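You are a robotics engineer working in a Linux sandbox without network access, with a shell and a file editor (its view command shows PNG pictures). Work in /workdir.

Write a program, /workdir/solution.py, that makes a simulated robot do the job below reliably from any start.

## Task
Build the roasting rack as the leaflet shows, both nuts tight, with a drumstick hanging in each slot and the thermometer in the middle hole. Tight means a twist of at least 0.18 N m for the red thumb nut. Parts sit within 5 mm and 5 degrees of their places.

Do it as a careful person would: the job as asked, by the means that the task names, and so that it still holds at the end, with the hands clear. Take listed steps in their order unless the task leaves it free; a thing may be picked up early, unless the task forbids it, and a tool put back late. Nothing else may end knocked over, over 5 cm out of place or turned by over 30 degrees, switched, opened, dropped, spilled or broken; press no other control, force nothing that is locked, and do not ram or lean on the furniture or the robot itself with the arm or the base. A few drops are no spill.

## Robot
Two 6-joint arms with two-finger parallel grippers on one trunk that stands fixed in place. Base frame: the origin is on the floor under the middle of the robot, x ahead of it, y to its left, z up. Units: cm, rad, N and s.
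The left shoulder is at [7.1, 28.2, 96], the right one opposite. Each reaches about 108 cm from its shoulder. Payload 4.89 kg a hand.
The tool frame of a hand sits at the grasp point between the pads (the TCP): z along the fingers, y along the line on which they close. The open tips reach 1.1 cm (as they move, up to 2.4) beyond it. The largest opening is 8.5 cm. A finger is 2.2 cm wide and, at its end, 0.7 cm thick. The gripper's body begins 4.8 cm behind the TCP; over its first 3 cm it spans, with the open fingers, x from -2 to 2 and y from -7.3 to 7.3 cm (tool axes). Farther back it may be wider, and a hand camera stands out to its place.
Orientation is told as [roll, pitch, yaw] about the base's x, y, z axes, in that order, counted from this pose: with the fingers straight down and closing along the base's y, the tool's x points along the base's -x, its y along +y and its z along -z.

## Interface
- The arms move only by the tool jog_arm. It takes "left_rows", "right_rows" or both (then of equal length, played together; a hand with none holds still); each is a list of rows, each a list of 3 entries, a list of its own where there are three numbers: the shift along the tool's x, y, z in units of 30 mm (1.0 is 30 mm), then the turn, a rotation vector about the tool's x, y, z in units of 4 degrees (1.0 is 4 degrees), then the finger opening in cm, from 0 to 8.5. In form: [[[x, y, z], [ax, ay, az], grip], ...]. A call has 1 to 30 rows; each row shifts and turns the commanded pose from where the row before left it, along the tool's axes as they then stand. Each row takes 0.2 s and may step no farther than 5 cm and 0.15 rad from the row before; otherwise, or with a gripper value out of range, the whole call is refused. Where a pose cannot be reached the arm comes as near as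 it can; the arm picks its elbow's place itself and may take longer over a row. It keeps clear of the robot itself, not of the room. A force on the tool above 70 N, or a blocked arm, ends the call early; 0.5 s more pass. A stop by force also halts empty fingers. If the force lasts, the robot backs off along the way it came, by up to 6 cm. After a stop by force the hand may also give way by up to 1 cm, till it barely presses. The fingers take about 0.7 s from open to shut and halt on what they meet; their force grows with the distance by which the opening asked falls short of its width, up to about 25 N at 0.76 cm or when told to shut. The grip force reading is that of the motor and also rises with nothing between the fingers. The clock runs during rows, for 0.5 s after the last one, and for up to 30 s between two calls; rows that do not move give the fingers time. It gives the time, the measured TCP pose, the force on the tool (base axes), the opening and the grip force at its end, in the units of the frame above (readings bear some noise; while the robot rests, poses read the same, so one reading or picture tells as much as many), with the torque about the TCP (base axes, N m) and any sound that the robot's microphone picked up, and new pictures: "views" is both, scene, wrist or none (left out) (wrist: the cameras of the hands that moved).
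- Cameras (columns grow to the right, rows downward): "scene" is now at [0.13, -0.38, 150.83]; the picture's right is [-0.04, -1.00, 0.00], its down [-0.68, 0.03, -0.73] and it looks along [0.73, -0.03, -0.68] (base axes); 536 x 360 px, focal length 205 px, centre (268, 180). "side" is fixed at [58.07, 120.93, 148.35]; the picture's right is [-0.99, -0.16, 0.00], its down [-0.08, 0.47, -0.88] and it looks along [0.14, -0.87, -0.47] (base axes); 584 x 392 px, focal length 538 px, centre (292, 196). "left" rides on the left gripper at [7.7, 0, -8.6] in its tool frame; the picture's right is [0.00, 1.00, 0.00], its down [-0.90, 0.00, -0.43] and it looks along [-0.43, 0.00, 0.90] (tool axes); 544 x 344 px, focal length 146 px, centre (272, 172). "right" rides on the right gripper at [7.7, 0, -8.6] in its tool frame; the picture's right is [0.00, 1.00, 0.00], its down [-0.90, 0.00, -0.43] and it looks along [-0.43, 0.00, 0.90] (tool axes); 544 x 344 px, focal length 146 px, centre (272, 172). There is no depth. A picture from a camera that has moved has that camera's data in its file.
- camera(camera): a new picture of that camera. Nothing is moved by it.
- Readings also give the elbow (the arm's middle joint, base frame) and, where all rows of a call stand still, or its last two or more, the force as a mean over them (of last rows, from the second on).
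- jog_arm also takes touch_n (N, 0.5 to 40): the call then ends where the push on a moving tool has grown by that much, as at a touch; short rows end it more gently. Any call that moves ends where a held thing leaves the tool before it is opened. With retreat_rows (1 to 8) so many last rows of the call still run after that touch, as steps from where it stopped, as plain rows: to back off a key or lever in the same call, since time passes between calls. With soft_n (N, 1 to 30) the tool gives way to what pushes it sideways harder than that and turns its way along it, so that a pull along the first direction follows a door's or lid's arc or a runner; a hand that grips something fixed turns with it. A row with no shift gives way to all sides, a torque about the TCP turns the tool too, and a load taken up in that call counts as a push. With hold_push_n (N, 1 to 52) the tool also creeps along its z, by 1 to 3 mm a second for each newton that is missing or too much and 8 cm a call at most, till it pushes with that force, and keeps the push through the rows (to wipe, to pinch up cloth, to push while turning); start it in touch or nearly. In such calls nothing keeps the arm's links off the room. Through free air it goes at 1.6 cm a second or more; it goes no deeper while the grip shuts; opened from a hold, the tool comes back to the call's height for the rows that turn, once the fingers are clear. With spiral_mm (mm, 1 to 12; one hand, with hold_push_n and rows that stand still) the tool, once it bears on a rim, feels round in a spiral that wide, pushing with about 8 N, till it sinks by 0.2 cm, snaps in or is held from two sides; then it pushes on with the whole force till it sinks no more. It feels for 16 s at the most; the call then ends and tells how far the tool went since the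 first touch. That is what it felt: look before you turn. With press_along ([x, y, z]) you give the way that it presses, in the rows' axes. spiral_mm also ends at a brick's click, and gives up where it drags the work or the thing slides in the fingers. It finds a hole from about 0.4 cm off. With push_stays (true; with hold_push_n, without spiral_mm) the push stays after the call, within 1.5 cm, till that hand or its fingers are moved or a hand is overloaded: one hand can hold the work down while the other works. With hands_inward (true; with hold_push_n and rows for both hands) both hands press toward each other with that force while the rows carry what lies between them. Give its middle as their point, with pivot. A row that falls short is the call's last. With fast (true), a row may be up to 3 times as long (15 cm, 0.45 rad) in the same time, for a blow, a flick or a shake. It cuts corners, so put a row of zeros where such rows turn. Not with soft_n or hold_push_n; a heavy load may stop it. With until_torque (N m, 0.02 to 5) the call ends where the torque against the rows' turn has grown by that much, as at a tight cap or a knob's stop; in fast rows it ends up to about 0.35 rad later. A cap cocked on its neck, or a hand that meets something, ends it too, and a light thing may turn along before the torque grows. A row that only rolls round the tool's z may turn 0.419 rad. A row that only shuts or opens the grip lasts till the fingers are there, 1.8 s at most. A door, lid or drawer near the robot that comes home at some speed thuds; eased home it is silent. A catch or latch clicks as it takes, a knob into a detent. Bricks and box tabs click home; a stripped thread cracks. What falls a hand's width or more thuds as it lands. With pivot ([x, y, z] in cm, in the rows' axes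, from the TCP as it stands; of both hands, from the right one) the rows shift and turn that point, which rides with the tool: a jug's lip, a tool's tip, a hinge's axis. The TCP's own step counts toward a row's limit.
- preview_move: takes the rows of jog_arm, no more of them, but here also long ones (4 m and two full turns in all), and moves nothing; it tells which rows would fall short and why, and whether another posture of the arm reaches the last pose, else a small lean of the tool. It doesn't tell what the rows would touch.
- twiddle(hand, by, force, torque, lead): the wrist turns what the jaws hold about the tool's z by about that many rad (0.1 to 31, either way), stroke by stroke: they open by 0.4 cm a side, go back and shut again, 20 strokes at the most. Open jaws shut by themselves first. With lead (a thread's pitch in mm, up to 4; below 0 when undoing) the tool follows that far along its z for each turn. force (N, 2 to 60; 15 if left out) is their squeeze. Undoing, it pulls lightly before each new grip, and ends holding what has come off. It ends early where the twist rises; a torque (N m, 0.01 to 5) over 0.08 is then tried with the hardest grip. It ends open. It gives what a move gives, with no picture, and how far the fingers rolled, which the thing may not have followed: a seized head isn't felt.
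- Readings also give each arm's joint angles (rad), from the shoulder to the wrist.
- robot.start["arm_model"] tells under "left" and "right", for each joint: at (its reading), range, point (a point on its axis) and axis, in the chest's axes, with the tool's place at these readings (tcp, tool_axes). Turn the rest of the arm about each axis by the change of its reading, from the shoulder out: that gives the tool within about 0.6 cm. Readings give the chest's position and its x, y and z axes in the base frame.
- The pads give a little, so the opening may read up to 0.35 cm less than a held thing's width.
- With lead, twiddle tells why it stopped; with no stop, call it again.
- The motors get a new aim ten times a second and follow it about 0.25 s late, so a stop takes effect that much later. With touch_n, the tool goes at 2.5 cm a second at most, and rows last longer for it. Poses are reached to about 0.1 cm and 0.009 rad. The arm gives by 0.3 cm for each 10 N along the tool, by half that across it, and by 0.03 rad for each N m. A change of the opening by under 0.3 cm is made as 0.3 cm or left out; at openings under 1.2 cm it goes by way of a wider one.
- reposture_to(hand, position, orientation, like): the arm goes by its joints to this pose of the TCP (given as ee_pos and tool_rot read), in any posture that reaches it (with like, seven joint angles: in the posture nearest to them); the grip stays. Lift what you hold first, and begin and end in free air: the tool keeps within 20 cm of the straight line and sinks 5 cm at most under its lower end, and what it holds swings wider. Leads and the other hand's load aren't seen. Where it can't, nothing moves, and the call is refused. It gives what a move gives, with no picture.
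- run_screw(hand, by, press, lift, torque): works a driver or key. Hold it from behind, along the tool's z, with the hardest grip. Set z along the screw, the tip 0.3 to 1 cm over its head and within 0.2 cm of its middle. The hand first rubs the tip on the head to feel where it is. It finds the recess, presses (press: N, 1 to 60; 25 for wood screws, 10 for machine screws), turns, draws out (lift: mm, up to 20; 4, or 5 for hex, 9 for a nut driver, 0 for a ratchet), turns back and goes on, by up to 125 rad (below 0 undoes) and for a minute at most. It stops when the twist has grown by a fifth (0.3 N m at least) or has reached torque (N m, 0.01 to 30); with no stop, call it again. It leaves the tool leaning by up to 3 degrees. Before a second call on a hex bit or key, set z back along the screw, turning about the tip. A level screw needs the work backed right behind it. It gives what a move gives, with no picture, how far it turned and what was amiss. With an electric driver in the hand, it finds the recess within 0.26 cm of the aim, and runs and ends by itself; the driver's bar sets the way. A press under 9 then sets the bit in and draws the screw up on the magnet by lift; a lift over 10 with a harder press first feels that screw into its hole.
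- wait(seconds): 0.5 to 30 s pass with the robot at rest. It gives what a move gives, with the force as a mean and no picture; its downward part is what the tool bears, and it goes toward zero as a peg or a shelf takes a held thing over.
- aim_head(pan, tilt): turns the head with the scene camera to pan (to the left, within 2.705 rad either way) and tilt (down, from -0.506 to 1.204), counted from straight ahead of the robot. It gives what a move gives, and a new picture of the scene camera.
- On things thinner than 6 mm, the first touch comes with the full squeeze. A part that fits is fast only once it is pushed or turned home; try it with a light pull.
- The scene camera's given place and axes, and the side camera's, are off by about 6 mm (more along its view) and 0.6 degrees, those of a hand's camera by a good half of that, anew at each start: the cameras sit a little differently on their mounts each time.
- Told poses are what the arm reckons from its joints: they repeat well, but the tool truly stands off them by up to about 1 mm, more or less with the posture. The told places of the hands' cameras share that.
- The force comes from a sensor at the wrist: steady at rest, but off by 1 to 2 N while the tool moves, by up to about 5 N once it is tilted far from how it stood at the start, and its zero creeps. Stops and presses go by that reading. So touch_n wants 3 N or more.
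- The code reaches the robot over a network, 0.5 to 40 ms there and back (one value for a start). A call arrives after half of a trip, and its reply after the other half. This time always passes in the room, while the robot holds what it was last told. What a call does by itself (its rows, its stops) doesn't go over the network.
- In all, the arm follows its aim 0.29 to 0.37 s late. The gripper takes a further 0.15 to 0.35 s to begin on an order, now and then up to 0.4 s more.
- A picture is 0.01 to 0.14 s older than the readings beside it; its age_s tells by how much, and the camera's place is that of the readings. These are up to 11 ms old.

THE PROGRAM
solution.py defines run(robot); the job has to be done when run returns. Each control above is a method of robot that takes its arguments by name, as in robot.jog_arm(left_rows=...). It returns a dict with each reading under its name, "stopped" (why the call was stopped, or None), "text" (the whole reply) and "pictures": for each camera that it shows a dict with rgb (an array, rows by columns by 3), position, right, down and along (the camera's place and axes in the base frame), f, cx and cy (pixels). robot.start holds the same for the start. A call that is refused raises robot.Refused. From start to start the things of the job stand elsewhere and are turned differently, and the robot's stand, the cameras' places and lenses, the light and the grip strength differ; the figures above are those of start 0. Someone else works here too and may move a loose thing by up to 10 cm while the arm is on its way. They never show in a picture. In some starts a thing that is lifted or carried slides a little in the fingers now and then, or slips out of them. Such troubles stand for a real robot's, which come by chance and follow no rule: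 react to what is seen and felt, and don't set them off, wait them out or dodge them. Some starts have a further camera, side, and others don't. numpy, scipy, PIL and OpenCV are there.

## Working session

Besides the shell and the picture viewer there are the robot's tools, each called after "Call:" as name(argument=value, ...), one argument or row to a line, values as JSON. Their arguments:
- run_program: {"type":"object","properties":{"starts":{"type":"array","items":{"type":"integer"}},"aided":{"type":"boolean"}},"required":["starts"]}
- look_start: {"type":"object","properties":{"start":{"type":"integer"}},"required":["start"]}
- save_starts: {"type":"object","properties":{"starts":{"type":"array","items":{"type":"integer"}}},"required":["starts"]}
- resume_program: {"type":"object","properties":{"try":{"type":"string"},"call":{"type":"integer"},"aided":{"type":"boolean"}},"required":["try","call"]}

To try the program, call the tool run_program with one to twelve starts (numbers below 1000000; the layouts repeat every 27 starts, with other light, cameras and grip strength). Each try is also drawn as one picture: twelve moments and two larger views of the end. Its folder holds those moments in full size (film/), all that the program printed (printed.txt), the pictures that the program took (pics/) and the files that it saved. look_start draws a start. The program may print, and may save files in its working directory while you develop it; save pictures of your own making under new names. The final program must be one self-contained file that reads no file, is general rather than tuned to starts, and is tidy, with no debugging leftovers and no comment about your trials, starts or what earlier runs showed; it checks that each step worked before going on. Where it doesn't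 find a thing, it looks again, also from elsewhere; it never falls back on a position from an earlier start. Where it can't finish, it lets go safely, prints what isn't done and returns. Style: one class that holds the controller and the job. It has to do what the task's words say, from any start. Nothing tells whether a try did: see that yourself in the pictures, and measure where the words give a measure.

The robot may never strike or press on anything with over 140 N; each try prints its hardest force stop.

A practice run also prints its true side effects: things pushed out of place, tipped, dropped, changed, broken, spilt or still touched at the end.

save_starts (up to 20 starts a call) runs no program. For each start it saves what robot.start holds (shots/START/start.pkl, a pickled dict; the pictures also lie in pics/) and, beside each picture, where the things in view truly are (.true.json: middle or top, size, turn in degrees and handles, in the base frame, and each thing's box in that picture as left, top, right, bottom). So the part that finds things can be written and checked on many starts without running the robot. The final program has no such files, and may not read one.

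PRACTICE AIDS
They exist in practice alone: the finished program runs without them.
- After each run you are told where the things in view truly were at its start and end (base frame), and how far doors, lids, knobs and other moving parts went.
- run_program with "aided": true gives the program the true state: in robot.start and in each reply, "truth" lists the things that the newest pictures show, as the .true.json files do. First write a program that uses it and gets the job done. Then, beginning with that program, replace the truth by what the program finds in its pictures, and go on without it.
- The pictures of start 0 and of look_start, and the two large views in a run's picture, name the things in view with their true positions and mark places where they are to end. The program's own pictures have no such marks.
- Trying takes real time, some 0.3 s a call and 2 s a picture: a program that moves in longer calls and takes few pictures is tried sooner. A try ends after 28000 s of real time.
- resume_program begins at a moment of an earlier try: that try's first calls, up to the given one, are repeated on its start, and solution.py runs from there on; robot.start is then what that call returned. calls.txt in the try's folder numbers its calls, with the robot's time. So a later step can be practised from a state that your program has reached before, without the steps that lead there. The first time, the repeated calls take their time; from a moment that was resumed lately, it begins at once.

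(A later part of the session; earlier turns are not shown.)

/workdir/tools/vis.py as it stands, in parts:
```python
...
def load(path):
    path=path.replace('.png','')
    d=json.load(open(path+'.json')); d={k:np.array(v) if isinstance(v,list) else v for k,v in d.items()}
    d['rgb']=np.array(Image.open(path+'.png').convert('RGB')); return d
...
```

```bash
cd /workdir; sed -n 330,620p src/f_job.py
```

```text
        for self.pan.shape in (pan_outline, sockets_outline):
            mount = mount @ fit([self.pan], views, (4, 4, 3, 3, 2, 2, 1.4, 1, 1, 0.7, 0.7), MOUNT)
        if self.pan.support < 0.45 or apart(mount, frame()) > 1.7:
            return False
        self.mount[hand] = mount
        return True

    def take_stock(self):
        """Finds the whole kit, and where the hands' cameras truly sit."""
        self.find_pan()
        for hand in SIDE:
            for back in (0, 3, 6):
                own = self.overview(hand, back)
                if self.calibrate(hand, own):
                    break
            else:
                raise LookupError(f"the {hand} camera does not make out the pan")
            self.survey += own
        self.find_kit(self.survey)
        for nut in self.parts("nut"):
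            if not self.identify(nut):
                self.find_again(nut)

    def find_kit(self, views):
        self.measure(views, (self.pan, (1, 1, 1, 0, 0, 2)))
        level = self.pan.pose @ frame(BOARD_LEVEL * Z)
        boards = self.search("board", views, [frame(axes=level[:3, :3])], [at(level)], play=LEVEL, span=8)
        if not boards:
            raise LookupError("the board was not found")
        self.board = boards[0]
        self.things += [self.board, thing("stands", "stands", self.board.pose), self.pan]
        self.things += [thing(hand + " socket", "socket", self.pan.pose @ frame(side * POST_SPAN * Y))
                        for hand, side in SIDE.items()]
        for item in self.things[2:]:
            item.seated = True
        self.things += self.search_board("tray", views, [frame()], play=LEVEL, count=2)
        for kind, count in KIT:
            self.find_parts(kind, count, views)

    def find_parts(self, kind, count, views):
        how = KINDS[kind]
        parts = self.search_board(kind, views, how.stowed, how.stands, count=count)
        if len(parts) < count:
            views = views + self.overview("left", 6) + self.overview("right", 6)
            parts = self.search_board(kind, views, how.stowed, how.stands, count=count)
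        if len(parts) < count:
            parts = self.search_board(kind, views, how.stowed + how.fallen, play=LOOSE, count=count)
        if len(parts) < count:
            raise LookupError(f"{len(parts)} of {count} {kind}s were found")
        self.things += parts

    def parts(self, kind):
        return [item for item in self.things if item.kind == kind]

    def watch(self, hand, points, part, across):
        """Brings a hand's camera to where it sees the points of a part well, and across the given directions."""
        middle = np.mean(points, 0)
        ways = grid((-5, 55, 20), (-90, 90, 15), (16, 36, 4), (-35, 35, 35))
        poses = np.array([self.tool(hand)] + [sighting(middle, aim(tilt, heading), distance, right)
                                              for tilt, heading, distance, right in ways])
        poses = poses[self.room(hand, poses, self.opening[hand]) > MARGIN + 0.1]
        solids, costs = np.vstack([self.solids(part), self.arm_solids(OTHER[hand])]), []
        for pose in poses:
            camera = pose @ CAMERA
            sight, seen = middle - at(camera), at(inv(camera), points)
            framed = (np.abs(seen[:, 0]) < 1.5 * seen[:, 2]) & (np.abs(seen[:, 1] / seen[:, 2] + 0.42) < 0.6)
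            alike = max([(unit(sight) @ unit(direction)) ** 2 for direction in across], default=0)
            missed = np.mean(hidden(at(camera), points, solids) | ~framed)
            costs.append(norm(sight) / 6 + 5 * alike + 2 * abs(unit(sight)[2] + 0.5) + 10 * missed
                         + apart(pose, self.tool(hand)) / 40)
        for k in np.argsort(costs)[:8]:
            legs = self.route(hand, poses[k])
            if legs is not None:
                return self.follow(hand, legs, 1.0)
        raise RuntimeError(f"the {hand} hand has no place to watch from")

    def look_round(self, part):
        """Views of a part from three sides, close by."""
        hand, views = "left" if part.pose[1, 3] > 0 else "right", []
        self.park(OTHER[hand])
        for _ in range(3):
            with contextlib.suppress(RuntimeError):
                self.watch(hand, middle_of(part) + np.vstack([np.eye(3), -np.eye(3)[:2]]), part,
                           [middle_of(part) - at(view.pose) for view in views])
            views.append(self.look(hand))
        return views

    def identify(self, part):
        """Makes out from close by which way round a loose part lies; tells whether it shows."""
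        how, part.lost = KINDS[part.kind], False
        views, blockers = self.look_round(part), self.solids(part)
        reverse = part.pose @ frame(how.middle, turn(Y, 180)) @ frame(-how.middle)
        guesses = [(pose, TURNED, 0.04) for pose in how.stowed + how.fallen]
        merits = []
        for pose, play, bonus in guesses + [(part.pose, LOOSE, 0), (reverse, LOOSE, 0)]:
            guess = fitted(part.kind, shifted(pose, middle_of(part) - at(pose, how.middle)), views, play, blockers)
            guess = fitted(part.kind, guess.pose, views, play, blockers)
            bonus += 0.03 * (lean(pose) < 1) + (shading(views, guess.pose) if part.kind == "nut" else 0)
            merits.append((guess.support + filling(views, guess) + bonus, guess))
        best = max(merits, key=lambda merit: merit[0])[1]
        part.pose, part.support = best.pose, best.support
        part.lost = best.support < how.seen or not is_plausible(part, views, blockers)
        return not part.lost

    def find_again(self, part):
        """Looks for a part that is not where it was: first on that side of the board, then all over."""
        how, views, was, part.lost = KINDS[part.kind], [], at(part.pose), True
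        for back, hand in itertools.product((0, 8), sorted(SIDE, key=lambda h: SIDE[h] * (at(self.pan.pose) - was)[1])):
            views = views[-7:] + self.overview(hand, back)
            found = self.search_board(part.kind, views, how.stowed, how.stands)
            if not any(guess.support > 0.5 for guess in found):
                found += self.search_fallen(part.kind, views)
            for guess in sorted(found, key=lambda guess: -guess.support)[:2]:
                part.pose = guess.pose
                if self.identify(part):
                    if part.kind == "post" and lean(part.pose) > 30:
                        part.pose = toppled_from(part.pose, was)
                    return
        raise LookupError(f"the {part.name} was not found again")

    # Taking and leaving

    def easiest(self, hand, part, poses, grasp, gap, entry, back):
        """The easiest way to have this grasp on a part at one of the poses, which it enters or leaves by entry."""
        poses = variants(part.kind, poses)
        tools = poses @ grasp
        outside = tools.copy()
        outside[:, :3, 3] += entry
        stages = tools, outside, backed(tools, back)
        room = np.min([self.room(hand, stage, gap, part, other_arm=False) for stage in stages], 0)
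        spare, roll = np.min([posture(hand, stage)[0] for stage in stages], 0), posture(hand, tools)[1]
        leans, slope = np.array([lean(pose) for pose in poses]), np.abs(tools[:, 1, 2])
        cost = (np.interp(room, (-0.4, 0, 0.15, 1.5), (20, 3, 1.35, 0)) + np.maximum(2 - spare, 0) / 2
                + 0.2 * np.abs(roll) + 2 * slope + leans / 5)
        if part.kind == "drumstick":
            cost += 10 * np.maximum(ASKEW - slope, 0) * (leans > 60)
        cost += 1.5 * hidden(at(poses[0], KINDS[part.kind].middle), (stages[2] @ CAMERA)[:, :3, 3], self.solids(part))
        cost += sum(norm(tools - way.tool, axis=(1, 2)) < 1 for way in part.tried if way.hand == hand)
        if self.held[hand]:
            cost += np.array([apart(tool, self.tool(hand)) for tool in outside]) / 10
        cost[room < -0.4] = np.inf
        best = cost.argmin()
        return Record(cost=cost[best] - leans.min() / 5, hand=hand, tool=tools[best], pose=poses[best])

    def ways(self, part, poses, gap, entry, back=6.5, relays=True):
        """The easiest way for each hand and grasp."""
        how, ways = KINDS[part.kind], []
        for (rank, grasp), hand in itertools.product(enumerate(how.grasps + how.relays * relays), SIDE):
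            way = self.easiest(hand, part, poses, grasp, gap, entry, back)
            way.cost += 0.25 * min(rank, 6)
            ways.append(way)
        return ways

    def resting_places(self, part):
        """Poses on the board with free room round them, the nearest first."""
        if part.kind == "rail":
            return [self.board.pose @ frame(RAIL_REST)]
        spots = grid((-BOARD[0] + 3.5, BOARD[0] - 3, 2.5), (-36, 36, 4), 0)
        poses = np.array([self.board.pose @ shifted(rest, spot) for spot in spots for rest in KINDS[part.kind].rests])
        poses = poses[clearance(carried(as_balls(SOLIDS[part.kind]), poses), self.solids(part, self.board)) > 2.5]
        return sorted(poses, key=lambda pose: norm(at(pose) - at(part.pose)) + lean(pose))

    def options(self, part, seat, regrasps):
        """The ways to take a part for a seat, each with its whole cost and the stop where it gets a new grasp."""
        how = KINDS[part.kind]
        onward = [way.cost for way in self.ways(part, seat.poses(), how.release, seat.entry, 2.4, relays=False)]
        onward = np.r_[onward, np.full(len(SIDE) * len(how.relays), np.inf)]
        stops = [None] * len(onward)
        rests = self.resting_places(part) if regrasps else []
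        at_rests = np.array([[way.cost for way in self.ways(part, [rest], how.opening, how.lift * Z)]
                             for rest in rests])
        for _ in range(regrasps if rests else 0):
            detours = 3 + norm(np.array(rests)[:, :3, 3] - at(part.pose), axis=1) / 20
            via = at_rests + ((at_rests + onward).min(1) + detours)[:, None]
            for k in np.flatnonzero(via.min(0) < onward):
                onward[k], stops[k] = via[:, k].min(), rests[via[:, k].argmin()]
        same_side = np.sign(seat.final()[1, 3] - self.pan.pose[1, 3]) * part.pose[1, 3] / 30
        return [Record(cost=take.cost + cost - same_side, part=part, take=take, stop=stop)
                for take, cost, stop in zip(self.ways(part, [part.pose], how.opening, how.lift * Z), onward, stops)]

    def plan(self, seat):
        """Which part to take for a seat, and how."""
        loose = [part for part in self.parts(seat.kind) if not part.seated]
        for regrasps, affordable in ((0, 7), (3, np.inf)):
            options = [option for part in loose for option in self.options(part, seat, regrasps)
                       if option.cost < affordable]
            if options:
                return min(options, key=lambda option: option.cost)
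        for part in loose:
            part.lost = True
        raise RuntimeError(f"no {seat.kind} can be taken to its place")

    def fetch(self, seat):
        """Takes up a part for a seat, and tells with which hand."""
        for _ in range(10):
            for part in self.parts(seat.kind):
                if part.lost:
                    self.find_again(part)
            plan = self.plan(seat)
            plan.part.tried.append(plan.take)
            if self.take(plan.take.hand, plan.part, inv(plan.part.pose) @ plan.take.tool):
                if plan.stop is None:
                    return plan.take.hand
                self.put_down(plan.take.hand, plan.stop)
        raise LookupError(f"no {seat.kind} could be taken")

    def take(self, hand, part, grasp):
        """Looks twice on the way in, then grips and lifts; tells False if the part was not where expected."""
        how = KINDS[part.kind]
        self.opening[hand] = how.opening
        for distance, allowed in ((6.5, 1.5), (3.5, 0.4)):
            before = middle_of(part)
            self.go(hand, backed(part.pose @ grasp, distance), 0.3)
            view, standing = self.look(hand), part.kind in ("post", "thermometer") and lean(part.pose) < 10
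            if not hidden(at(view.pose), before[None], self.solids(part))[0]:
                shows = self.measure([view], (part, STANDING if standing else RESTING), least=how.seen)
                part.lost = not (shows and (part.support > 0.45 or is_plausible(part, [view], self.solids(part))))
            if part.lost or norm(middle_of(part) - before) > allowed:
                return False
        goal = part.pose @ grasp
        self.move(hand, backed(goal, 3), within=0.3)
        self.feel(hand, goal, 5, 0.5)
        if apart(self.tool(hand), goal) < 0.7:
            self.close_on(hand, part)
        if self.is_empty(hand) or abs(self.gap(hand) - how.width) > 0.7:
            self.set_jaws(hand, how.opening)
            self.move(hand, backed(self.tool(hand), 4))
            part.lost = True
            return False
        miss = at(inv(self.tool(hand)), at(goal)) * (1, 0, 1)
        spin = min(variants(part.kind, [frame()]), key=lambda spin: abs((grasp[:3, 1] @ spin[:3, 1]) - 1))
        self.held[hand], part.grip, part.tried = part, frame(miss) @ inv(grasp) @ spin, []
        self.move(hand, shifted(self.tool(hand), how.lift * Z), 0.7)
        self.make_up_slide(hand)
        return True

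    def holds_post(self, hand):
        """Whether the hand holds a post upright."""
        part = self.held[hand]
        return part is not None and part.kind == "post" and lean(part.pose) < 30

    def make_up_slide(self, hand, *cameras):
        """Lifts a held post by as much as it has slid down in the fingers; tells whether it had.

        Its foot is where the edges of its sides end.
        """
        post, heights, slid = self.held[hand], np.arange(5, -7, -0.2), False
        for _ in range(4 if self.holds_post(hand) else 0):
            views = [self.look(camera) for camera in (hand, *cameras)]
            rates = rate(views, shaft_outline, post.pose, heights[:, None] * post.pose[:3, 2])
            foot = heights[np.cumsum(rates - 0.35).argmax()]
            if abs(foot) < 0.9 or not 9.8 < at(inv(post.grip))[2] - foot < 18:
                break
            post.grip, slid = post.grip @ frame(foot * Z), True
            self.move(hand, shifted(self.tool(hand), max(-foot, 0) * Z), 0.7)
        return slid

    def close_on(self, hand, part):
        """Shuts the jaws: fully on a rigid part, and just firmly enough on a drumstick, by a short last stroke."""
        if part.kind != "drumstick":
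            return self.set_jaws(hand, 0)
        opening = SOFT_GRIP
        for _ in range(3):
            for slack in (0.7, 0.32, 0):
                self.set_jaws(hand, opening + slack)
            force = self.reading[hand + "_grasp_force"]
            if 2.6 < force < 7 or (force < 7 and opening == LEAST_GRIP):
                return
            opening = max(opening + np.clip((force - 4.4) / 35, -0.06, 0.06), LEAST_GRIP)

    def release(self, hand, part):
        self.held[hand], part.grip = None, None
        self.set_jaws(hand, KINDS[part.kind].release)
        self.move(hand, backed(self.tool(hand), 5))

    def tool_for(self, hand, poses, entry):
        """The pose of the tool that has the held part at one of these poses."""
        part = self.held[hand]
        way = self.easiest(hand, part, poses, inv(part.grip), KINDS[part.kind].release, entry, 2.4)
        if way.cost == np.inf:
            raise RuntimeError(f"the {part.name} cannot be brought to its place as it is held")
        return way.tool

    def put_down(self, hand, rest):
        part = self.held[hand]
        goal = self.tool_for(hand, [rest], 3 * Z)
        self.go(hand, shifted(goal, 2 * Z), 0.3)
        self.feel(hand, shifted(goal, -0.5 * Z), 4, 0.15)
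        self.release(hand, part)
        part.pose = matched(part, rest)
```

```bash
cd /workdir; sed -n 620,890p src/f_job.py
```

```text
    # Fitting a part to its seat

    def move_rack(self, motion):
        for item in self.things:
            if item.seated:
                item.pose = motion @ item.pose

    def track_rack(self, views, *but):
        """Follows the rack, which may slide on the board, by its rail."""
        rail = self.parts("rail")[0]
        rail.pose = levelled(rail.pose)
        rail.pose[2, 3] = self.pan.pose[2, 3] + RAIL_LEVEL
        poses = [frame(axes=turn(Z, a) @ rail.pose[:3, :3]) for a in np.arange(-2, 2.1, 0.5)]
        for found in self.search("rail", views, poses, [at(rail.pose)], rail, *but, play=LEVEL, span=1.0):
            self.move_rack(found.pose @ inv(rail.pose))

    def find_rack(self):
        """Looks for the rack afresh, by its pan, in case it has been moved far."""
        views = self.overview("left") + self.overview("right")
        poses = [frame(axes=turn(Z, a) @ self.pan.pose[:3, :3]) for a in range(-15, 16, 3)]
        spots = at(self.pan.pose) + grid((-9, 9, 6), (-9, 9, 6), 0)
        for found in self.search("pan", views, poses, spots, self.pan, *self.parts("socket"), play=LEVEL):
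            if apart(found.pose, self.pan.pose) > 0.8:
                self.move_rack(found.pose @ inv(self.pan.pose))

    def observe(self, cameras, part, play, supports):
        """Measures a part together with the things that are to bear it; tells whether all of them show."""
        views = [self.look(camera) for camera in cameras]
        if self.parts("rail")[0].seated:
            self.track_rack(views, part)
        if part.kind == "drumstick" and part.grip is not None:
            pivoted = [part.pose @ inv(part.grip) @ frame(axes=turn(Y, a)) @ part.grip for a in range(-24, 25, 4)]
            part.pose = max(pivoted, key=lambda pose: rate(views, part.shape, pose)[0])
        return self.measure(views, (part, play), *((item, BUILT[item.kind]) for item in supports),
                            least=SEEN if part.grip is None else KINDS[part.kind].seen_held)

    def align(self, hand, seat):
        """Brings the held part just before its seat, while the cameras see the two together.

        Returns the pose of the tool that has it seated.
        """
        part = self.held[hand]
        self.go(hand, shifted(self.tool_for(hand, seat.poses(), seat.entry), seat.entry + seat.standoff), 0.3)
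        self.bring_watcher(hand, part, seat, Y if part.kind == "drumstick" else None)
        self.make_up_slide(hand, OTHER[hand])
        for attempt in range(4):
            supports = [] if attempt and part.kind == "rail" else seat.supports
            if not self.observe(self.cameras(hand, seat), part, KINDS[part.kind].in_hand, supports):
                raise RuntimeError(f"the {part.name} or its place does not show")
            goal = self.tool_for(hand, seat.poses(), seat.entry)
            if attempt and apart(self.tool(hand), shifted(goal, seat.entry)) < 0.4:
                break
            self.move(hand, shifted(goal, seat.entry), 0.7, 0.3)
        return goal

    def cameras(self, hand, seat):
        return [hand, OTHER[hand]] if len(seat.points()) else [hand]

    def bring_watcher(self, hand, part, seat, across=None):
        """Has the other hand watch a seat across a direction, else across the working hand's sight."""
        if OTHER[hand] in self.cameras(hand, seat):
            self.opening[OTHER[hand]] = 2.0
            sight = seat.points()[0] - at(self.tool(hand) @ CAMERA)
            self.watch(OTHER[hand], seat.points(), part, [sight if across is None else across])

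    def hops(self):
        """Offsets at which to try a hole: its measured place first, then ever farther round about it."""
        for count in range(6):
            self.hop = turn(Z, 137) @ self.hop
            yield np.sqrt(count) * self.hop

    def push_home(self, hand, seat, goal):
        """Lowers the held part till it bears, and lets it go; short of its seat, it hops and tries again."""
        part = self.held[hand]
        force, slack = {"post": (10, 1.8), "rail": (6, 0.35), "thermometer": (4, 3.5)}[part.kind]
        for hop in self.hops():
            self.move(hand, shifted(goal, hop + seat.entry - 0.2 * Z), 0.5, 0.3)
            self.feel(hand, shifted(goal, hop - 0.3 * Z), force, 0.15)
            if self.tool(hand)[2, 3] - goal[2, 3] < slack:
                return self.release(hand, part)
        self.move(hand, shifted(goal, seat.entry), 0.5)
        raise RuntimeError(f"the {part.name} did not go in")

    def start_nut(self, hand, seat, goal):
        self.park(OTHER[hand])
        for hop in self.hops():
            self.move(hand, shifted(goal, hop + seat.entry - 0.2 * Z), 0.5, 0.3)
            if self.start_thread(hand, shifted(goal, hop)):
                return
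            self.move(hand, shifted(self.tool(hand), 0.6 * Z), 0.3)
        raise RuntimeError(f"the {self.held[hand].name} did not catch its thread")

    def start_thread(self, hand, goal):
        """Sets the nut on its stud and turns it on; a light pull then tells whether it has caught."""
        nut = self.held[hand]
        free = self.force(hand)
        self.feel(hand, shifted(goal, -0.8 * Z), 4, 0.1)
        forth = min(ROLL_LIMIT - 0.3 - posture(hand, self.tool(hand)[None])[1][0], 3.5)
        back = min(forth - 2.5, 0)
        rolls = np.r_[np.arange(0, back, -0.14), np.arange(back, forth, 0.14)]
        self.jog(hand, [nut.pose @ frame(axes=turn(Z, -np.degrees(r))) @ inv(nut.grip) for r in rolls], hold_push_n=4)
        down = self.tool(hand)
        self.jog(hand, between(down, shifted(down, 0.5 * Z), 0.1, 0.1))
        if (free - self.force(hand))[2] < 1.2:
            return False
        self.move(hand, down, 0.1, 0.1)
        return True

    def tighten(self, hand, nut, seat):
        """Runs a nut down its thread, till it lies on the rail and stands the torque."""
        self.held[hand], nut.grip, rolled = None, None, 0
        for _ in range(7):
            stopped = self.call("twiddle", hand=hand, by=31, force=15, torque=TIGHT, lead=1.0) or ""
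            rolled += self.reading["fingers rolled"]
            if "torque asked" in stopped or "nothing" in stopped:
                break
        nut.pose, nut.seated, nut.lost = seat.final(), "torque asked" in stopped, "torque asked" not in stopped
        self.set_jaws(hand, KINDS["nut"].release)
        self.move(hand, shifted(self.tool(hand), 3 * Z))
        if nut.seated and rolled < 15:
            raise LookupError(f"the {nut.name} jams before it is down")
        self.track_rack([self.look(hand)], nut)

    def hang(self, hand, seat, goal):
        """Slides a drumstick into its slot; it may pivot in the soft grip, so a look tells if it went in."""
        drumstick, aside = self.held[hand], (0, 0.25, -0.25)[seat.misses % 3] * Y
        self.move(hand, shifted(goal, aside + seat.entry), 0.5, 0.3)
        self.feel(hand, shifted(goal, aside + Z + 0.2 * X), 5, 0.3)
        self.observe(SIDE, drumstick, KINDS["drumstick"].in_hand, [])
        neck = at(inv(seat.final()) @ drumstick.pose, KNUCKLE[0][0] * Z)
        if neck[0] < -0.9:
            seat.misses += 1
            self.move(hand, shifted(goal, seat.entry), 0.5)
            raise RuntimeError(f"the {drumstick.name} did not go into its slot")
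        self.feel(hand, shifted(goal, aside - 0.2 * Z), 3, 0.12)
        self.release(hand, drumstick)

    def nudge(self, hand, drumstick, seat):
        """Pushes a hanging drumstick by its knuckle, with shut fingers, to the end of its slot."""
        axes = self.tool(hand)[:3, :3]
        edge = finger_reach(0) * axes[:, 2] + 1.1 * axes[:, 0]
        self.set_jaws(hand, 0)
        for _ in range(3):
            goal = frame(at(seat.final(), (-1.4, 0, KNUCKLE[0][0] + 0.35)) - edge, axes)
            self.go(hand, shifted(goal, -3.5 * X), 0.3)
            self.feel(hand, goal, 3, 0.25)
            self.move(hand, shifted(goal, -3.5 * X), 0.7)
            if self.inspect(hand, drumstick, seat) or drumstick.lost:
                return
        print(f"Not quite home: {seat.name} hangs short of the slot's end.")
        drumstick.seated = True

    def inspect(self, hand, part, seat):
        """Looks whether the part which was just let go sits in its place."""
        part.pose, part.lost = matched(part, seat.final()), False
        with contextlib.suppress(RuntimeError):
            self.bring_watcher(hand, part, seat)
        if not self.observe(self.cameras(hand, seat), part, LET_GO, []):
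            part.lost = not self.measure(self.look_round(part), (part, LET_GO))
        final = seat.final()
        miss = at(inv(final), middle_of(part)) - KINDS[part.kind].middle
        if not part.lost and norm(miss) < 0.6 and lean(inv(final) @ part.pose) < 6:
            part.pose, part.seated = shifted(part.pose, -miss[2] * Z), True
        return part.seated

    def place(self, hand, seat):
        """Fits the held part and checks it; one that slips out at its seat may have dropped into it."""
        part = self.held[hand]
        try:
            seat.fit(hand, seat, self.align(hand, seat))
        except RuntimeError:
            if not part.lost or part.kind == "nut" or norm(at(part.pose) - at(seat.final())) > 10:
                raise
            self.release(hand, part)
        seat.check(hand, part, seat)
        if not part.seated:
            raise RuntimeError(f"the {part.name} does not sit in its place")

    def install(self, seat):
        """Gets a part into a seat, going at it anew when something goes wrong."""
        for attempt in range(7):
            try:
                if attempt in (2, 4):
                    self.empty_hands()
                    self.find_rack()
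                holding = [hand for hand in SIDE if self.held[hand]]
                return self.place(holding[0] if holding else self.fetch(seat), seat)
            except RuntimeError as trouble:
                print(f"Trouble with {seat.name}: {trouble}.")
        raise RuntimeError(f"{seat.name} failed again and again")

    def empty_hands(self):
        """Puts what a hand holds down on the board, at the nearest place that it can get to."""
        for hand, part in self.held.items():
            for height, rest in itertools.product((0, 2), self.resting_places(part) if part else []):
                with contextlib.suppress(RuntimeError):
                    if self.held[hand]:
                        self.put_down(hand, shifted(rest, height * Z))
                        part.lost = True

    def stand_clear(self):
        self.empty_hands()
        for hand in SIDE:
            with contextlib.suppress(RuntimeError):
                self.park(hand)

    # The job

    def seats(self):
        """The places to fill, in the leaflet's order.

        Each tells the part's final pose, the poses to bring it to, the way back out from there,
        the points that have to be seen, the things that bear it, and the steps that fit and check it.
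        """
        pan, rail, posts = self.pan, self.parts("rail")[0], self.parts("post")

        def seat(name, kind, base, supports, entry, standoff, points, poses=(frame(),), final=frame(),
                 fit=self.push_home, check=self.inspect):
            return Record(name=name, kind=kind, supports=supports, entry=entry, standoff=standoff, fit=fit,
                          check=check, misses=0, points=lambda: at(base(), points),
                          poses=lambda: [base() @ pose for pose in poses], final=lambda: base() @ final)

        def on(item, point):
            return lambda: frame(at(item.pose, point), levelled(pan.pose)[:3, :3])

        def across_posts():
            tops = [at(post.pose, (POST_SHOULDER + RAIL_THICKNESS) * Z) for post in posts]
            right, left = sorted(tops, key=lambda top: top[1])
            return frame((left + right) / 2, turn(Z, np.degrees(np.arctan2(right[0] - left[0], left[1] - right[1]))))

        def leaning(*angles):
            return [frame(axes=turn(Y, angle)) for angle in angles]

        for socket in self.parts("socket")[::-1]:
            yield seat("the post in the " + socket.name, "post", on(socket, -SOCKET_DEPTH * Z), [socket],
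                       entry=3.9 * Z, standoff=2.6 * Z, points=(3.3 * Z, 4.0 * Z, 6.5 * Z))
        yield seat("the rail", "rail", across_posts, posts,
                   entry=1.7 * Z, standoff=0.5 * Z - 6 * X, points=np.zeros((0, 3)))
        for hand, side in reversed(SIDE.items()):
            yield seat(f"the {hand} nut", "nut", on(rail, (0, side * POST_SPAN, STUD)), [rail],
                       entry=0.8 * Z, standoff=0.8 * Z, points=(0.2 * Z, 2.4 * Z), poses=leaning(0, -1.5, -3, -4.5),
                       final=frame(-STUD * Z), fit=self.start_nut, check=self.tighten)
        neck = frame(-KNUCKLE[0][0] * Z)
        for slot in (2, 1, 0, 3, 4, 5):
            yield seat(f"the drumstick in slot {slot + 1}", "drumstick", on(rail, (SLOT_END - 0.62, SLOTS[slot], 0)),
                       [rail], entry=Z - 4 * X, standoff=-X, points=(0.2 * Z, -3 * X + 1.3 * Z),
                       poses=[pose @ neck for pose in leaning(*range(0, 16, 3))], final=neck,
                       fit=self.hang, check=self.nudge)
        yield seat("the thermometer", "thermometer", on(rail, PROBE_HOLE), [rail],
                   entry=7.4 * Z, standoff=1.2 * Z, points=(0.2 * Z, 1.2 * Z))

    def build(self):
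        undone, seats = ["the whole rack"], []
        try:
            self.take_stock()
            seats = self.seats()
            for seat in seats:
                undone = [seat.name]
                self.install(seat)
            print("The rack is built.")
        except (RuntimeError, LookupError) as trouble:
            print(f"Stopped, as {trouble}. Not done: {', '.join(undone + [seat.name for seat in seats])}.")
        self.stand_clear()


def run(robot):
    RackBuilder(robot).build()
```

```bash
cd /workdir; cat tools/d.sh; cat tools/devtail.py; ls runs; ls runs/040*
```

```text
#!/bin/bash
# d.sh run [from-pattern] [lines]
sed -n "/${2:-install}/,\$p" /workdir/runs/$1/dev.txt | head -${3:-400} | cut -c1-170 | sed 's/  */ /g; s/\[ /[/g; s/ \]/]/g' | grep -v '#[0-9]* \(feel\|close_on\|release\|inspect\|force\|nudge\|align\)'
# ---- dev wrapper ----
import pickle, time, traceback, copy
np.set_printoptions(precision=2,suppress=True,linewidth=170)
TRUE={'post':('post',8.8),'rail':('rail',None),'nut':('nut',.8),'drumstick':('drum',0),'thermometer':('thermo',-2.75),'pan':('pan',None),'socket':('pan',None),'tray':('tray',None)}
DEV=Record(truth=[],log=[],out=[],views=[],job=None,t0=time.time(),depth=0)
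def say(*a):
    DEV.out.append('%6.1f '%DEV.job.reading['time']+'  '*DEV.depth+' '.join(str(x) for x in a))
def centre_of(t):
    return at(t.pose,{'post':(0,0,8.8),'rail':(-.12,0,-.2),'nut':(0,0,.8),'thermometer':(0,0,-2.75),'pan':(.27,0,-1.8),'socket':(.27,-18.62*SIDE.get(t.name[:-7],0),-1.8),'tray':(0,0,.95)}.get(t.kind,(0,0,0)))
def versus(t,truth=None):
    truth=DEV.truth if truth is None else truth
    c=centre_of(t); s='%s sup %.2f at %s lean %.1f'%(t.name,t.support,c,lean(t.pose))
    T=[u for u in truth if t.kind in TRUE and TRUE[t.kind][0] in u['name']]
    if T:
        u=min(T,key=lambda u:norm(u['centre']-c)); s+='/%s E%s'%(u['tilt'],c-u['centre'])
    return s
class Proxy:
    def __init__(s,r): s.r=r; s.start=r.start; s.Refused=r.Refused; s.n=0
    def __getattr__(s,k):
        def f(**a):
            r=getattr(s.r,k)(**a); s.n+=1
            if k=='twiddle': say('twiddle',r[a['hand']+'_ee_pos'],r['stopped'])
            elif k=='camera':
                new=r.get('truth') or []
                DEV.last=r['pictures'][a['camera']]; DEV.new=new
                DEV.truth=new+[u for u in DEV.truth if not any(u['name']==w['name'] and norm(np.subtract(u['centre'],w['centre']))<2.5 for w in new)]
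            elif r['stopped'] and 'as much as was asked' not in r['stopped']: say('#%d'%s.n,k,'STOP',r['stopped'][:110])
            return r
        return f
_look=RackBuilder.look
def look(self,camera):
    v=_look(self,camera); v.id=len(DEV.views)
    DEV.views.append(dict(png=cv2.imencode('.png',DEV.last['rgb'])[1],free=np.packbits(v.free>0),shape=v.free.shape,f=v.f,centre=v.centre,pose=v.pose,other_arm=v.other_arm,camera=camera,truth=DEV.new,time=self.reading['time'],call=self.robot.n,told={k:x for k,x in DEV.last.items() if k!='rgb'},
        tool=self.tool(camera) if camera in SIDE else None,gap=self.gap(camera) if camera in SIDE else None))
    return v
RackBuilder.look=look
_cal=RackBuilder.calibrate
def cal(self,hand,views):
    r=_cal(self,hand,views)
    for v in views: DEV.views[v.id]['pose']=v.pose
    return r
RackBuilder.calibrate=cal
def snap(t): return dict(name=t.name,kind=t.kind,pose=t.pose.copy(),shape=getattr(t.shape,'__name__',None),play=t.play,hinge=t.hinge,blockers=t.blockers,support=t.support)
_measure=RackBuilder.measure
def measure(self,views,*wanted,**kw):
    before=[w[0].pose.copy() for w in wanted]; r=_measure(self,views,*wanted,**kw)
    truth=[u for v in views for u in DEV.views[v.id]['truth']]
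    for w,b in zip(wanted,before): say('M%d'%len(DEV.log),versus(w[0],truth),'mv %.2f'%norm(at(b)-at(w[0].pose)))
    DEV.log.append(dict(views=[v.id for v in views],before=before,after=[snap(w[0]) for w in wanted]))
    return r
RackBuilder.measure=measure
_search=RackBuilder.search
def search(self,kind,views,*a,**kw):
    t=time.time(); r=_search(self,kind,views,*a,**kw); truth=[u for v in views for u in DEV.views[v.id]['truth']]
    if kw.get('span')==1.5 or len(views)==1 and kind!='rail': return r
    if kw.get('span')!=1 or not r: say('search',kind,'%.1fs'%(time.time()-t),len(r))
    for x in r: say('S%d'%len(DEV.log),versus(x,truth))
    DEV.log.append(dict(views=[v.id for v in views],before=[x.pose for x in r],after=[snap(x) for x in r]))
    return r
RackBuilder.search=search
_sf=RackBuilder.search_fallen
def sf(self,kind,views):
    t=time.time(); r=_sf(self,kind,views); truth=[u for v in views for u in DEV.views[v.id]['truth']]
    say('F%d fallen'%len(DEV.log),kind,'%.1fs'%(time.time()-t),len(r))
    for x in sorted(r,key=lambda x:-x.support)[:3]: say('  ',versus(x,truth))
    DEV.log.append(dict(views=[v.id for v in views],before=[x.pose for x in r],after=[snap(x) for x in r],fallen=kind,things=[dict(snap(t),lost=t.lost,seated=t.seated) for t in self.things],survey=[v.id for v in self.survey]))
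    return r
RackBuilder.search_fallen=sf
def trace(name,show=lambda s,a,r:''):
    if not hasattr(RackBuilder,name): return
    f=getattr(RackBuilder,name)
    def g(self,*a,**k):
        say('#%d'%self.robot.n,name,*[x if isinstance(x,str) else x.name for x in a if isinstance(x,str) or hasattr(x,'name')]); DEV.depth+=1
        try: r=f(self,*a,**k)
        except (RuntimeError,LookupError) as e:
            if not getattr(e,'told',0):
                name!='put_down' and say('!!!',e if type(e) in (RuntimeError,LookupError) else traceback.format_exc()); e.told=1; DEV.bad=getattr(DEV,'bad',0)+(name!='put_down')
                if DEV.bad>25: raise Exception('dev: too many troubles')
            raise
        finally: DEV.depth-=1
        t=show(self,a,r)
        if t: say('  ->',t)
        return r
    setattr(RackBuilder,name,g)
def hs(s,h): 
    r=s.reading; return 'p %s F %s T %s gap %s/%s'%(r[h+'_ee_pos'],r[h+'_wrist_force'],r[h+'_torque'],r[h+'_finger_gap'],r[h+'_grasp_force'])
def rv(T): return np.r_[T[:3,3],np.degrees(Rotation.from_matrix(T[:3,:3]).as_rotvec())]
trace('find_pan',lambda s,a,r:versus(s.pan))
trace('calibrate',lambda s,a,r:'%s views %d pan %s'%(rv(s.mount[a[0]]),len(a[1]),at(s.pan.pose)))
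trace('feel',lambda s,a,r:'%s short %s %s'%(r,at(a[1])-at(s.tool(a[0])),hs(s,a[0])))
trace('tighten',lambda s,a,r:hs(s,a[0]))
trace('force',lambda s,a,r:str(r))
_sj=RackBuilder.set_jaws
def sj(s,h,o):
    _sj(s,h,o)
    if 3.5<o<4.3 and o!=3.8: say('jaws %.2f gap %s/%s'%(o,s.gap(h),s.reading[h+'_grasp_force']))
RackBuilder.set_jaws=sj
_inst=RackBuilder.install
def inst(s,seat):
    s.call('wait',seconds=.5); DEV.snaps[seat.name]=dict(call=s.robot.n,things=[dict(name=t.name,kind=t.kind,pose=t.pose.tolist(),seated=t.seated) for t in s.things],mount={h:m.tolist() for h,m in s.mount.items()},opening=dict(s.opening))
    return _inst(s,seat)
RackBuilder.install=inst; DEV.snaps={}
def peek(s,h,tag):
    s.robot.camera(camera=OTHER[h]); T=DEV.new or []; c=at(s.tool(h))
    d=min([u for u in T if 'drum' in u['name']],key=lambda u:abs(u['centre'][1]-c[1])+abs(u['centre'][2]-88),default=None); r=[u['centre'] for u in T if 'rail' in u['name']]
    if d and r: say('peek',tag,np.subtract(d['centre'],r[0]),'tilt',d['tilt'],'rail',r[0])
def peeked(name):
    f=getattr(RackBuilder,name)
    def g(s,h,*a,**k):
        p=s.held[h]; on=name=='nudge' or (p and p.kind=='drumstick' and lean(p.pose)<30)
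        if on and name=='release': peek(s,h,'held')
        r=f(s,h,*a,**k)
        if on: peek(s,h,name)
        return r
    setattr(RackBuilder,name,g)
trace('close_on',lambda s,a,r:hs(s,a[0]))
for n in 'take_stock install take find_again put_down align release start_thread inspect find_rack nudge empty_hands'.split(): trace(n)
_ms=RackBuilder.make_up_slide
def ms(s,h,*a):
    r=_ms(s,h,*a)
    if r: say('SLID grasp',at(inv(s.held[h].grip)))
    return r
RackBuilder.make_up_slide=ms
_lr=RackBuilder.look_round
def lr(s,p): DEV.round=_lr(s,p); DEV.before=p.pose.copy(); return DEV.round
RackBuilder.look_round=lr
def shown(s,a,r):
    DEV.log.append(dict(views=[v.id for v in DEV.round],before=[DEV.before],after=[dict(snap(a[0]),blockers=s.solids(a[0]))],identify=1))
    return 'I%d %s %s axis %s'%(len(DEV.log)-1,r,versus(a[0],[u for v in DEV.round for u in DEV.views[v.id]['truth']]),a[0].pose[:3,2])
trace('identify',shown)
def run(robot):
    DEV.job=job=RackBuilder(Proxy(robot))
    try: (globals().get('dev_main') or RackBuilder.build)(job)
    except Exception: DEV.out.append(traceback.format_exc()); print(traceback.format_exc()[-200:])
    pickle.dump(dict(snaps=DEV.snaps,views=DEV.views,log=DEV.log,things=[snap(t) for t in job.things],mount=job.mount),open('log.pkl','wb'))
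    open('dev.txt','w').write('\n'.join(DEV.out)+'\n')
    print('real %.0f s, robot %.0f s, views %d'%(time.time()-DEV.t0,job.reading['time'],len(DEV.views)))
    for l in DEV.out:
        if 0: print(l[:140])
004_start0
005_start0
006_start1
007_start1
008_start1
009_start1
010_start1
011_start1
012_start14
012_start2
012_start26
012_start3
012_start7
012_start8
013_start3
014_start100
014_start101
014_start102
014_start103
014_start104
014_start105
014_start106
014_start107
014_start108
014_start109
014_start110
014_start111
015_start3
016_start3
017_start3
018_start3
019_start3
020_start3
021_start1
021_start10
021_start12
021_start18
021_start22
021_start26
021_start5
021_start6
022_start3
023_start3
024_start3
025_start0
025_start14
025_start18
025_start26
025_start3
025_start5
026_start14
026_start18
026_start2
026_start26
026_start3
026_start5
027_start14
027_start26
027_start3
027_start5
028_start14
028_start26
028_start3
028_start5
029_start106
029_start112
029_start113
029_start114
029_start115
029_start117
029_start128
029_start22
029_start5
029_start8
030_start112
030_start114
030_start115
030_start117
030_start128
030_start130
030_start131
030_start5
031_start0
032_start115
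032_start128
032_start132
032_start133
032_start134
032_start5
033_start136
033_start145
033_start147
033_start149
033_start151
033_start153
033_start155
033_start5
034_start136
034_start138
034_start143
034_start144
034_start145
034_start146
034_start156
034_start157
035_start136
035_start145
036_start145
037_start145
038_start145
038_start146
038_start162
038_start164
038_start166
038_start168
038_start175
038_start177
039_start113
039_start115
039_start117
039_start145
040_start115
040_start145
040_start179
040_start181
040_start185
040_start186
040_start187
040_start188
runs/040_start115:
calls.txt
dev.txt
film
film.png
log.pkl
pics
printed.txt
solution.py

runs/040_start145:
calls.txt
dev.txt
film
film.png
log.pkl
pics
printed.txt
solution.py

runs/040_start179:
calls.txt
dev.txt
film
film.png
log.pkl
pics
printed.txt
solution.py

runs/040_start181:
calls.txt
dev.txt
film
film.png
log.pkl
pics
printed.txt
solution.py

runs/040_start185:
calls.txt
dev.txt
film
film.png
log.pkl
pics
printed.txt
solution.py

runs/040_start186:
calls.txt
dev.txt
film
film.png
log.pkl
pics
printed.txt
solution.py

runs/040_start187:
calls.txt
dev.txt
film
film.png
log.pkl
pics
printed.txt
solution.py

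runs/040_start188:
calls.txt
dev.txt
film
film.png
log.pkl
pics
printed.txt
solution.py
```

```bash
cd /workdir; cat > tools/shift.py <<'EOF'
import pickle,sys,numpy as np
for run in sys.argv[1:]:
    L=pickle.load(open(f'runs/{run}/log.pkl','rb'))
    print(run, {k:v['call'] for k,v in L['snaps'].items()})
    last=None
    for v in L['views']:
        for u in v['truth'] or []:
            if 'pan' in u['name']:
                c=(tuple(np.round(u['centre'],1)),u.get('turn'))
                if c!=last: print('  ',v['call'],round(v['time']),c); last=c
EOF
python tools/shift.py 040_start181 040_start187 040_start188 040_start145 040_start115 040_start179 040_start185 040_start186 | sed 's/np.float64//g' | cut -c1-420
```

```text
040_start181 {'the post in the right socket': 72, 'the post in the left socket': 115, 'the rail': 157, 'the right nut': 187, 'the left nut': 233, 'the drumstick in slot 3': 279, 'the drumstick in slot 2': 328, 'the drumstick in slot 1': 389, 'the drumstick in slot 4': 451, 'the drumstick in slot 5': 503, 'the drumstick in slot 6': 564, 'the thermometer': 616}
   11 13 (((89.5), (6.0), (77.2)), None)
   154 270 (((89.4), (6.0), (77.2)), None)
   232 542 (((89.0), (5.9), (77.2)), None)
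040_start187 {'the post in the right socket': 74, 'the post in the left socket': 116, 'the rail': 164, 'the right nut': 192, 'the left nut': 236, 'the drumstick in slot 3': 279, 'the drumstick in slot 2': 340, 'the drumstick in slot 1': 395, 'the drumstick in slot 4': 456, 'the drumstick in slot 5': 513, 'the drumstick in slot 6': 563, 'the thermometer': 621}
   17 18 (((89.5), (-4.0), (77.2)), None)
   161 278 (((89.4), (-4.0), (77.2)), None)
   235 546 (((89.3), (-4.0), (77.2)), None)
   278 765 (((89.2), (-3.9), (77.2)), None)
040_start188 {'the post in the right socket': 71, 'the post in the left socket': 116, 'the rail': 158, 'the right nut': 188, 'the left nut': 232, 'the drumstick in slot 3': 277, 'the drumstick in slot 2': 342, 'the drumstick in slot 1': 402, 'the drumstick in slot 4': 462, 'the drumstick in slot 5': 520, 'the drumstick in slot 6': 576, 'the thermometer': 639}
   17 19 (((89.5), (11.0), (77.2)), None)
   113 222 (((89.6), (11.0), (77.2)), None)
   231 564 (((89.3), (10.9), (77.2)), None)
   276 794 (((89.3), (11.0), (77.2)), None)
040_start145 {'the post in the right socket': 117, 'the post in the left socket': 160, 'the rail': 202, 'the right nut': 230, 'the left nut': 276, 'the drumstick in slot 3': 319, 'the drumstick in slot 2': 369, 'the drumstick in slot 1': 430, 'the drumstick in slot 4': 493, 'the drumstick in slot 5': 545, 'the drumstick in slot 6': 595, 'the thermometer': 649}
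   11 14 (((84.5), (-4.0), (77.2)), None)
   318 834 (((84.5), (-3.9), (77.2)), None)
040_start115 {'the post in the right socket': 71, 'the post in the left socket': 114, 'the rail': 156, 'the right nut': 184, 'the left nut': 226, 'the drumstick in slot 3': 268, 'the drumstick in slot 2': 318, 'the drumstick in slot 1': 373, 'the drumstick in slot 4': 443, 'the drumstick in slot 5': 496, 'the drumstick in slot 6': 546, 'the thermometer': 599}
   17 19 (((84.5), (-4.0), (77.2)), None)
   153 268 (((84.4), (-4.0), (77.2)), None)
040_start179 {'the post in the right socket': 73, 'the post in the left socket': 114, 'the rail': 157, 'the right nut': 186, 'the left nut': 228, 'the drumstick in slot 3': 271, 'the drumstick in slot 2': 331, 'the drumstick in slot 1': 392, 'the drumstick in slot 4': 444, 'the drumstick in slot 5': 510, 'the drumstick in slot 6': 560, 'the thermometer': 618}
   17 19 (((84.5), (6.0), (77.2)), None)
   227 548 (((84.4), (6.0), (77.2)), None)
040_start185 {'the post in the right socket': 72, 'the post in the left socket': 115, 'the rail': 157, 'the right nut': 187, 'the left nut': 229, 'the drumstick in slot 3': 272, 'the drumstick in slot 2': 322, 'the drumstick in slot 1': 372, 'the drumstick in slot 4': 435, 'the drumstick in slot 5': 487, 'the drumstick in slot 6': 537, 'the thermometer': 595}
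   11 14 (((84.5), (1.0), (77.2)), None)
   154 271 (((84.4), (1.0), (77.2)), None)
040_start186 {'the post in the right socket': 73, 'the post in the left socket': 116, 'the rail': 158, 'the right nut': 187, 'the left nut': 231, 'the drumstick in slot 3': 273, 'the drumstick in slot 2': 323, 'the drumstick in slot 1': 378, 'the drumstick in slot 4': 435, 'the drumstick in slot 5': 489, 'the drumstick in slot 6': 539, 'the thermometer': 591}
   17 19 (((84.5), (1.0), (77.2)), None)
   113 216 (((84.4), (1.0), (77.2)), None)
   155 274 (((84.3), (1.0), (77.2)), None)
   272 777 (((84.2), (1.0), (77.2)), None)
```

```bash
cd /workdir; sed -n '/install the right nut/,/install the drumstick in slot 3/p' runs/040_start181/dev.txt | cut -c1-220; python - <<'EOF'
import pickle,numpy as np
L=pickle.load(open('/workdir/runs/040_start181/log.pkl','rb'))
last=None
for v in L['views']:
    for u in v['truth'] or []:
        if 'rail' in u['name'] and v['call']>150:
            c={k:u[k] for k in u if k not in('box','size','name')}
            if str(c)!=last: print(v['call'],round(v['time']),c); last=str(c)
EOF
```

```text
 318.0 #186 install the right nut
 319.1   #187 take right nut 2
 325.1     M25 nut 2 sup 0.40 at [ 79.36 -18.06  76.09] lean 0.1/0 E[-0.04  0.04 -0.11] mv 0.06
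 327.8     M26 nut 2 sup 0.41 at [ 79.39 -18.05  76.08] lean 0.1/0 E[-0.01  0.05 -0.12] mv 0.03
 328.6     #194 feel right
 330.4       -> False short [-0.03  0.04 -0.02] p [79.41, -18.09, 77.95] F [0.2, -0.7, 0.4] T [0.1, 0.02, 0.01] gap 4.36/0.1
 330.4     #195 close_on right nut 2
 332.9       -> p [79.41, -18.09, 77.95] F [-0.2, -0.5, 1.2] T [0.06, -0.04, 0.02] gap 2.44/43.7
 334.4   #198 align right the right nut
 347.4     S27 rail sup 0.44 at [88.84  6.   92.48] lean 0.0/0 E[-0.16 -0.1  -0.02]
 347.4     M28 nut 2 sup 0.31 at [ 89.05 -12.6   95.71] lean 3.4/3 E[ 0.05 -0.   -0.09] mv 0.07
 347.4     M28 rail sup 0.45 at [88.84  6.01 92.47] lean 0.1/0 E[-0.16 -0.09 -0.03] mv 0.02
 351.1     S29 rail sup 0.45 at [88.87  6.01 92.48] lean 0.0/0 E[-0.13 -0.09 -0.02]
 351.1     M30 nut 2 sup 0.33 at [ 88.8  -12.61  95.07] lean 3.2/3 E[-0.1  -0.01 -0.03] mv 0.11
 351.1     M30 rail sup 0.45 at [88.87  6.01 92.48] lean 0.1/0 E[-0.13 -0.09 -0.02] mv 0.00
 356.5   #213 start_thread right
 356.5     #213 force right
 360.1       -> [-0.2 -0.7  0.3]
 360.1     #215 feel right
 362.6       -> True short [ 0.03  0.03 -0.74] p [88.92, -12.64, 95.84] F [-0.4, 0.3, 1.4] T [0.08, -0.02, 0.01] gap 2.44/44.1
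 368.8     #218 force right
 372.4       -> [-1.3  0.4 -7.5]
 376.3   #224 tighten right nut 2 the right nut
 376.3     twiddle [88.42, -12.82, 95.6] None
 438.3     twiddle [88.1, -12.56, 95.52] None
 502.6     twiddle [88.01, -12.62, 95.46] the twist at the wrist rose to the torque asked for
 542.3     S31 rail sup 0.43 at [88.28  5.7  92.48] lean 0.0/0 E[-0.12 -0.1  -0.02]
 542.3     -> p [87.98, -12.61, 98.48] F [0.0, -0.6, 0.4] T [0.09, -0.03, -0.01] gap 3.93/0.0
 542.3 #232 install the left nut
 543.5   #233 take left nut 1
 552.5     M32 nut 1 sup 0.31 at [ 70.68 -17.12  76.09] lean 0.1/0 E[-0.12 -0.02 -0.11] mv 0.12
 554.4     M33 nut 1 sup 0.29 at [ 70.7  -17.1   76.08] lean 0.1/0 E[-0.1  -0.   -0.12] mv 0.03
 555.4     #241 feel left
 557.4       -> False short [-0.02  0.04  0.1 ] p [70.72, -17.15, 77.83] F [-0.2, -0.9, 0.6] T [0.13, -0.05, 0.0] gap 4.36/0.1
 557.4     #242 close_on left nut 1
 559.8       -> p [70.72, -17.16, 77.85] F [-0.5, -0.8, 0.6] T [0.11, -0.08, 0.01] gap 2.48/44.2
 561.4   #245 align left the left nut
 575.6     S34 rail sup 0.33 at [88.32  5.76 92.48] lean 0.0/0 E[-0.08 -0.04 -0.02]
 575.6     M35 nut 1 sup 0.26 at [88.6  24.28 95.86] lean 0.4/0 E[-0.1  -0.02 -0.04] mv 0.08
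 575.6     M35 rail sup 0.34 at [88.32  5.78 92.46] lean 0.1/0 E[-0.08 -0.02 -0.04] mv 0.03
 579.3     S36 rail sup 0.35 at [88.33  5.78 92.48] lean 0.0/0 E[-0.07 -0.02 -0.02]
 579.3     M37 nut 1 sup 0.28 at [88.75 24.37 94.96] lean 0.2/1 E[-0.15 -0.03 -0.04] mv 0.03
 579.3     M37 rail sup 0.36 at [88.33  5.79 92.47] lean 0.1/0 E[-0.07 -0.01 -0.03] mv 0.02
 585.6   #260 start_thread left
 585.6     #260 force left
 589.1       -> [-0.5 -0.7  0.5]
 589.1     #262 feel left
 591.9       -> True short [ 0.05 -0.   -0.7 ] p [88.78, 24.4, 95.76] F [0.7, 0.1, 0.9] T [0.09, 0.05, 0.02] gap 2.41/43.8
 598.3     #265 force left
 601.8       -> [ 0.2 -0.7 -2.7]
 605.4   #270 tighten left nut 1 the left nut
 605.4     twiddle [88.65, 24.41, 95.6] None
 667.0     twiddle [88.64, 24.53, 95.46] None
 730.0     twiddle [88.82, 24.32, 95.47] the twist at the wrist rose to the torque asked for
 768.5     S38 rail sup 0.42 at [88.08  5.89 92.48] lean 0.0/0 E[-0.22 -0.01 -0.02]
 768.5     -> p [88.83, 24.3, 98.46] F [-0.4, -0.6, -0.5] T [0.05, -0.09, 0.0] gap 3.93/0.1
 768.5 #278 install the drumstick in slot 3
154 270 {'centre': [102.0, 6.0, 77.0], 'yaw': -90.0, 'tilt': 0, 'foot_top_z': [76.8, 77.3]}
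176 306 {'centre': [83.1, 5.9, 94.8], 'yaw': -90.0, 'tilt': 1, 'foot_top_z': [94.4, 95.2]}
179 309 {'centre': [89.0, 6.1, 94.1], 'yaw': -90.0, 'tilt': 1, 'foot_top_z': [93.7, 94.4]}
186 318 {'centre': [89.0, 6.1, 92.5], 'yaw': -90.0, 'tilt': 0, 'foot_top_z': [92.3, 92.8]}
232 542 {'centre': [88.4, 5.8, 92.5], 'yaw': -91.0, 'tilt': 0, 'foot_top_z': [92.3, 92.8]}
278 768 {'centre': [88.3, 5.9, 92.5], 'yaw': -91.0, 'tilt': 0, 'foot_top_z': [92.3, 92.8]}
350 885 {'centre': [88.4, 5.9, 92.5], 'yaw': -91.0, 'tilt': 0, 'foot_top_z': [92.3, 92.8]}
386 924 {'centre': [88.3, 5.9, 92.5], 'yaw': -91.0, 'tilt': 0, 'foot_top_z': [92.3, 92.8]}
448 1002 {'centre': [88.4, 5.9, 92.5], 'yaw': -91.0, 'tilt': 0, 'foot_top_z': [92.3, 92.8]}
474 1041 {'centre': [88.3, 5.9, 92.5], 'yaw': -91.0, 'tilt': 0, 'foot_top_z': [92.3, 92.8]}
485 1052 {'centre': [88.4, 5.9, 92.5], 'yaw': -91.0, 'tilt': 0, 'foot_top_z': [92.3, 92.8]}
524 1116 {'centre': [88.3, 5.9, 92.5], 'yaw': -91.0, 'tilt': 0, 'foot_top_z': [92.3, 92.8]}
587 1197 {'centre': [88.3, 5.9, 92.5], 'yaw': -91.0, 'tilt': 1, 'foot_top_z': [92.3, 92.8]}
613 1235 {'centre': [88.2, 5.9, 92.5], 'yaw': -91.0, 'tilt': 1, 'foot_top_z': [92.3, 92.8]}
651 1293 {'centre': [88.1, 5.9, 92.5], 'yaw': -91.0, 'tilt': 1, 'foot_top_z': [92.2, 92.8]}
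```

```bash
cd /workdir; sed -n '205,235p' runs/040_start181/calls.txt | cut -c1-260; cat start0/pics/000_scene.true.json 2>/dev/null | head -40; ls start0 start0/pics
```

```text
205 347.4 s wait
206 347.4 s camera
207 349.1 s jog_arm
208 350.1 s wait
209 350.1 s camera
210 351.1 s wait
211 351.1 s camera
212 355.7 s jog_arm
213 356.5 s jog_arm
214 358.5 s wait
215 360.1 s wait
216 362.6 s jog_arm
217 367.2 s jog_arm
218 368.8 s jog_arm
219 370.8 s wait
220 372.4 s wait
221 373.4 s jog_arm
222 374.4 s jog_arm
223 375.3 s jog_arm
224 376.3 s jog_arm
225 438.3 s twiddle
226 502.6 s twiddle
227 537.7 s twiddle
228 539.1 s jog_arm
229 540.1 s wait
230 541.3 s jog_arm
231 542.3 s wait
232 542.3 s camera
233 543.5 s wait
234 549.5 s jog_arm
235 551.5 s jog_arm
start0:
pics

start0/pics:
000_left.json
000_left.png
000_right.json
000_right.png
000_scene.json
000_scene.png
000_side.json
000_side.png
```

```bash
cd /workdir; ls runs/029_start5 runs/029_start5/film; python -c "
from PIL import Image
print(Image.open('runs/029_start5/film.png').size)"; cat runs/029_start5/printed.txt | head -20
```

```text
runs/029_start5:
calls.txt
dev.txt
film.png
log.pkl
printed.txt
solution.py
(1280, 1000)
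Trouble with the post in the right socket: the post 1 or its place does not show.
Trouble with the post in the right socket: the post 1 or its place does not show.
^^^^^^^
  File "solution.py", line 1532, in g
    if DEV.bad>7: raise Exception('dev: too many troubles')
                  ^^^^^^^^^^^^^^^^^^^^^^^^^^^^^^^^^^^^^^^^^
Exception: dev: too many troubles

real 194 s, robot 126 s, views 23ls: cannot access 'runs/029_start5/film': No such file or directory
```

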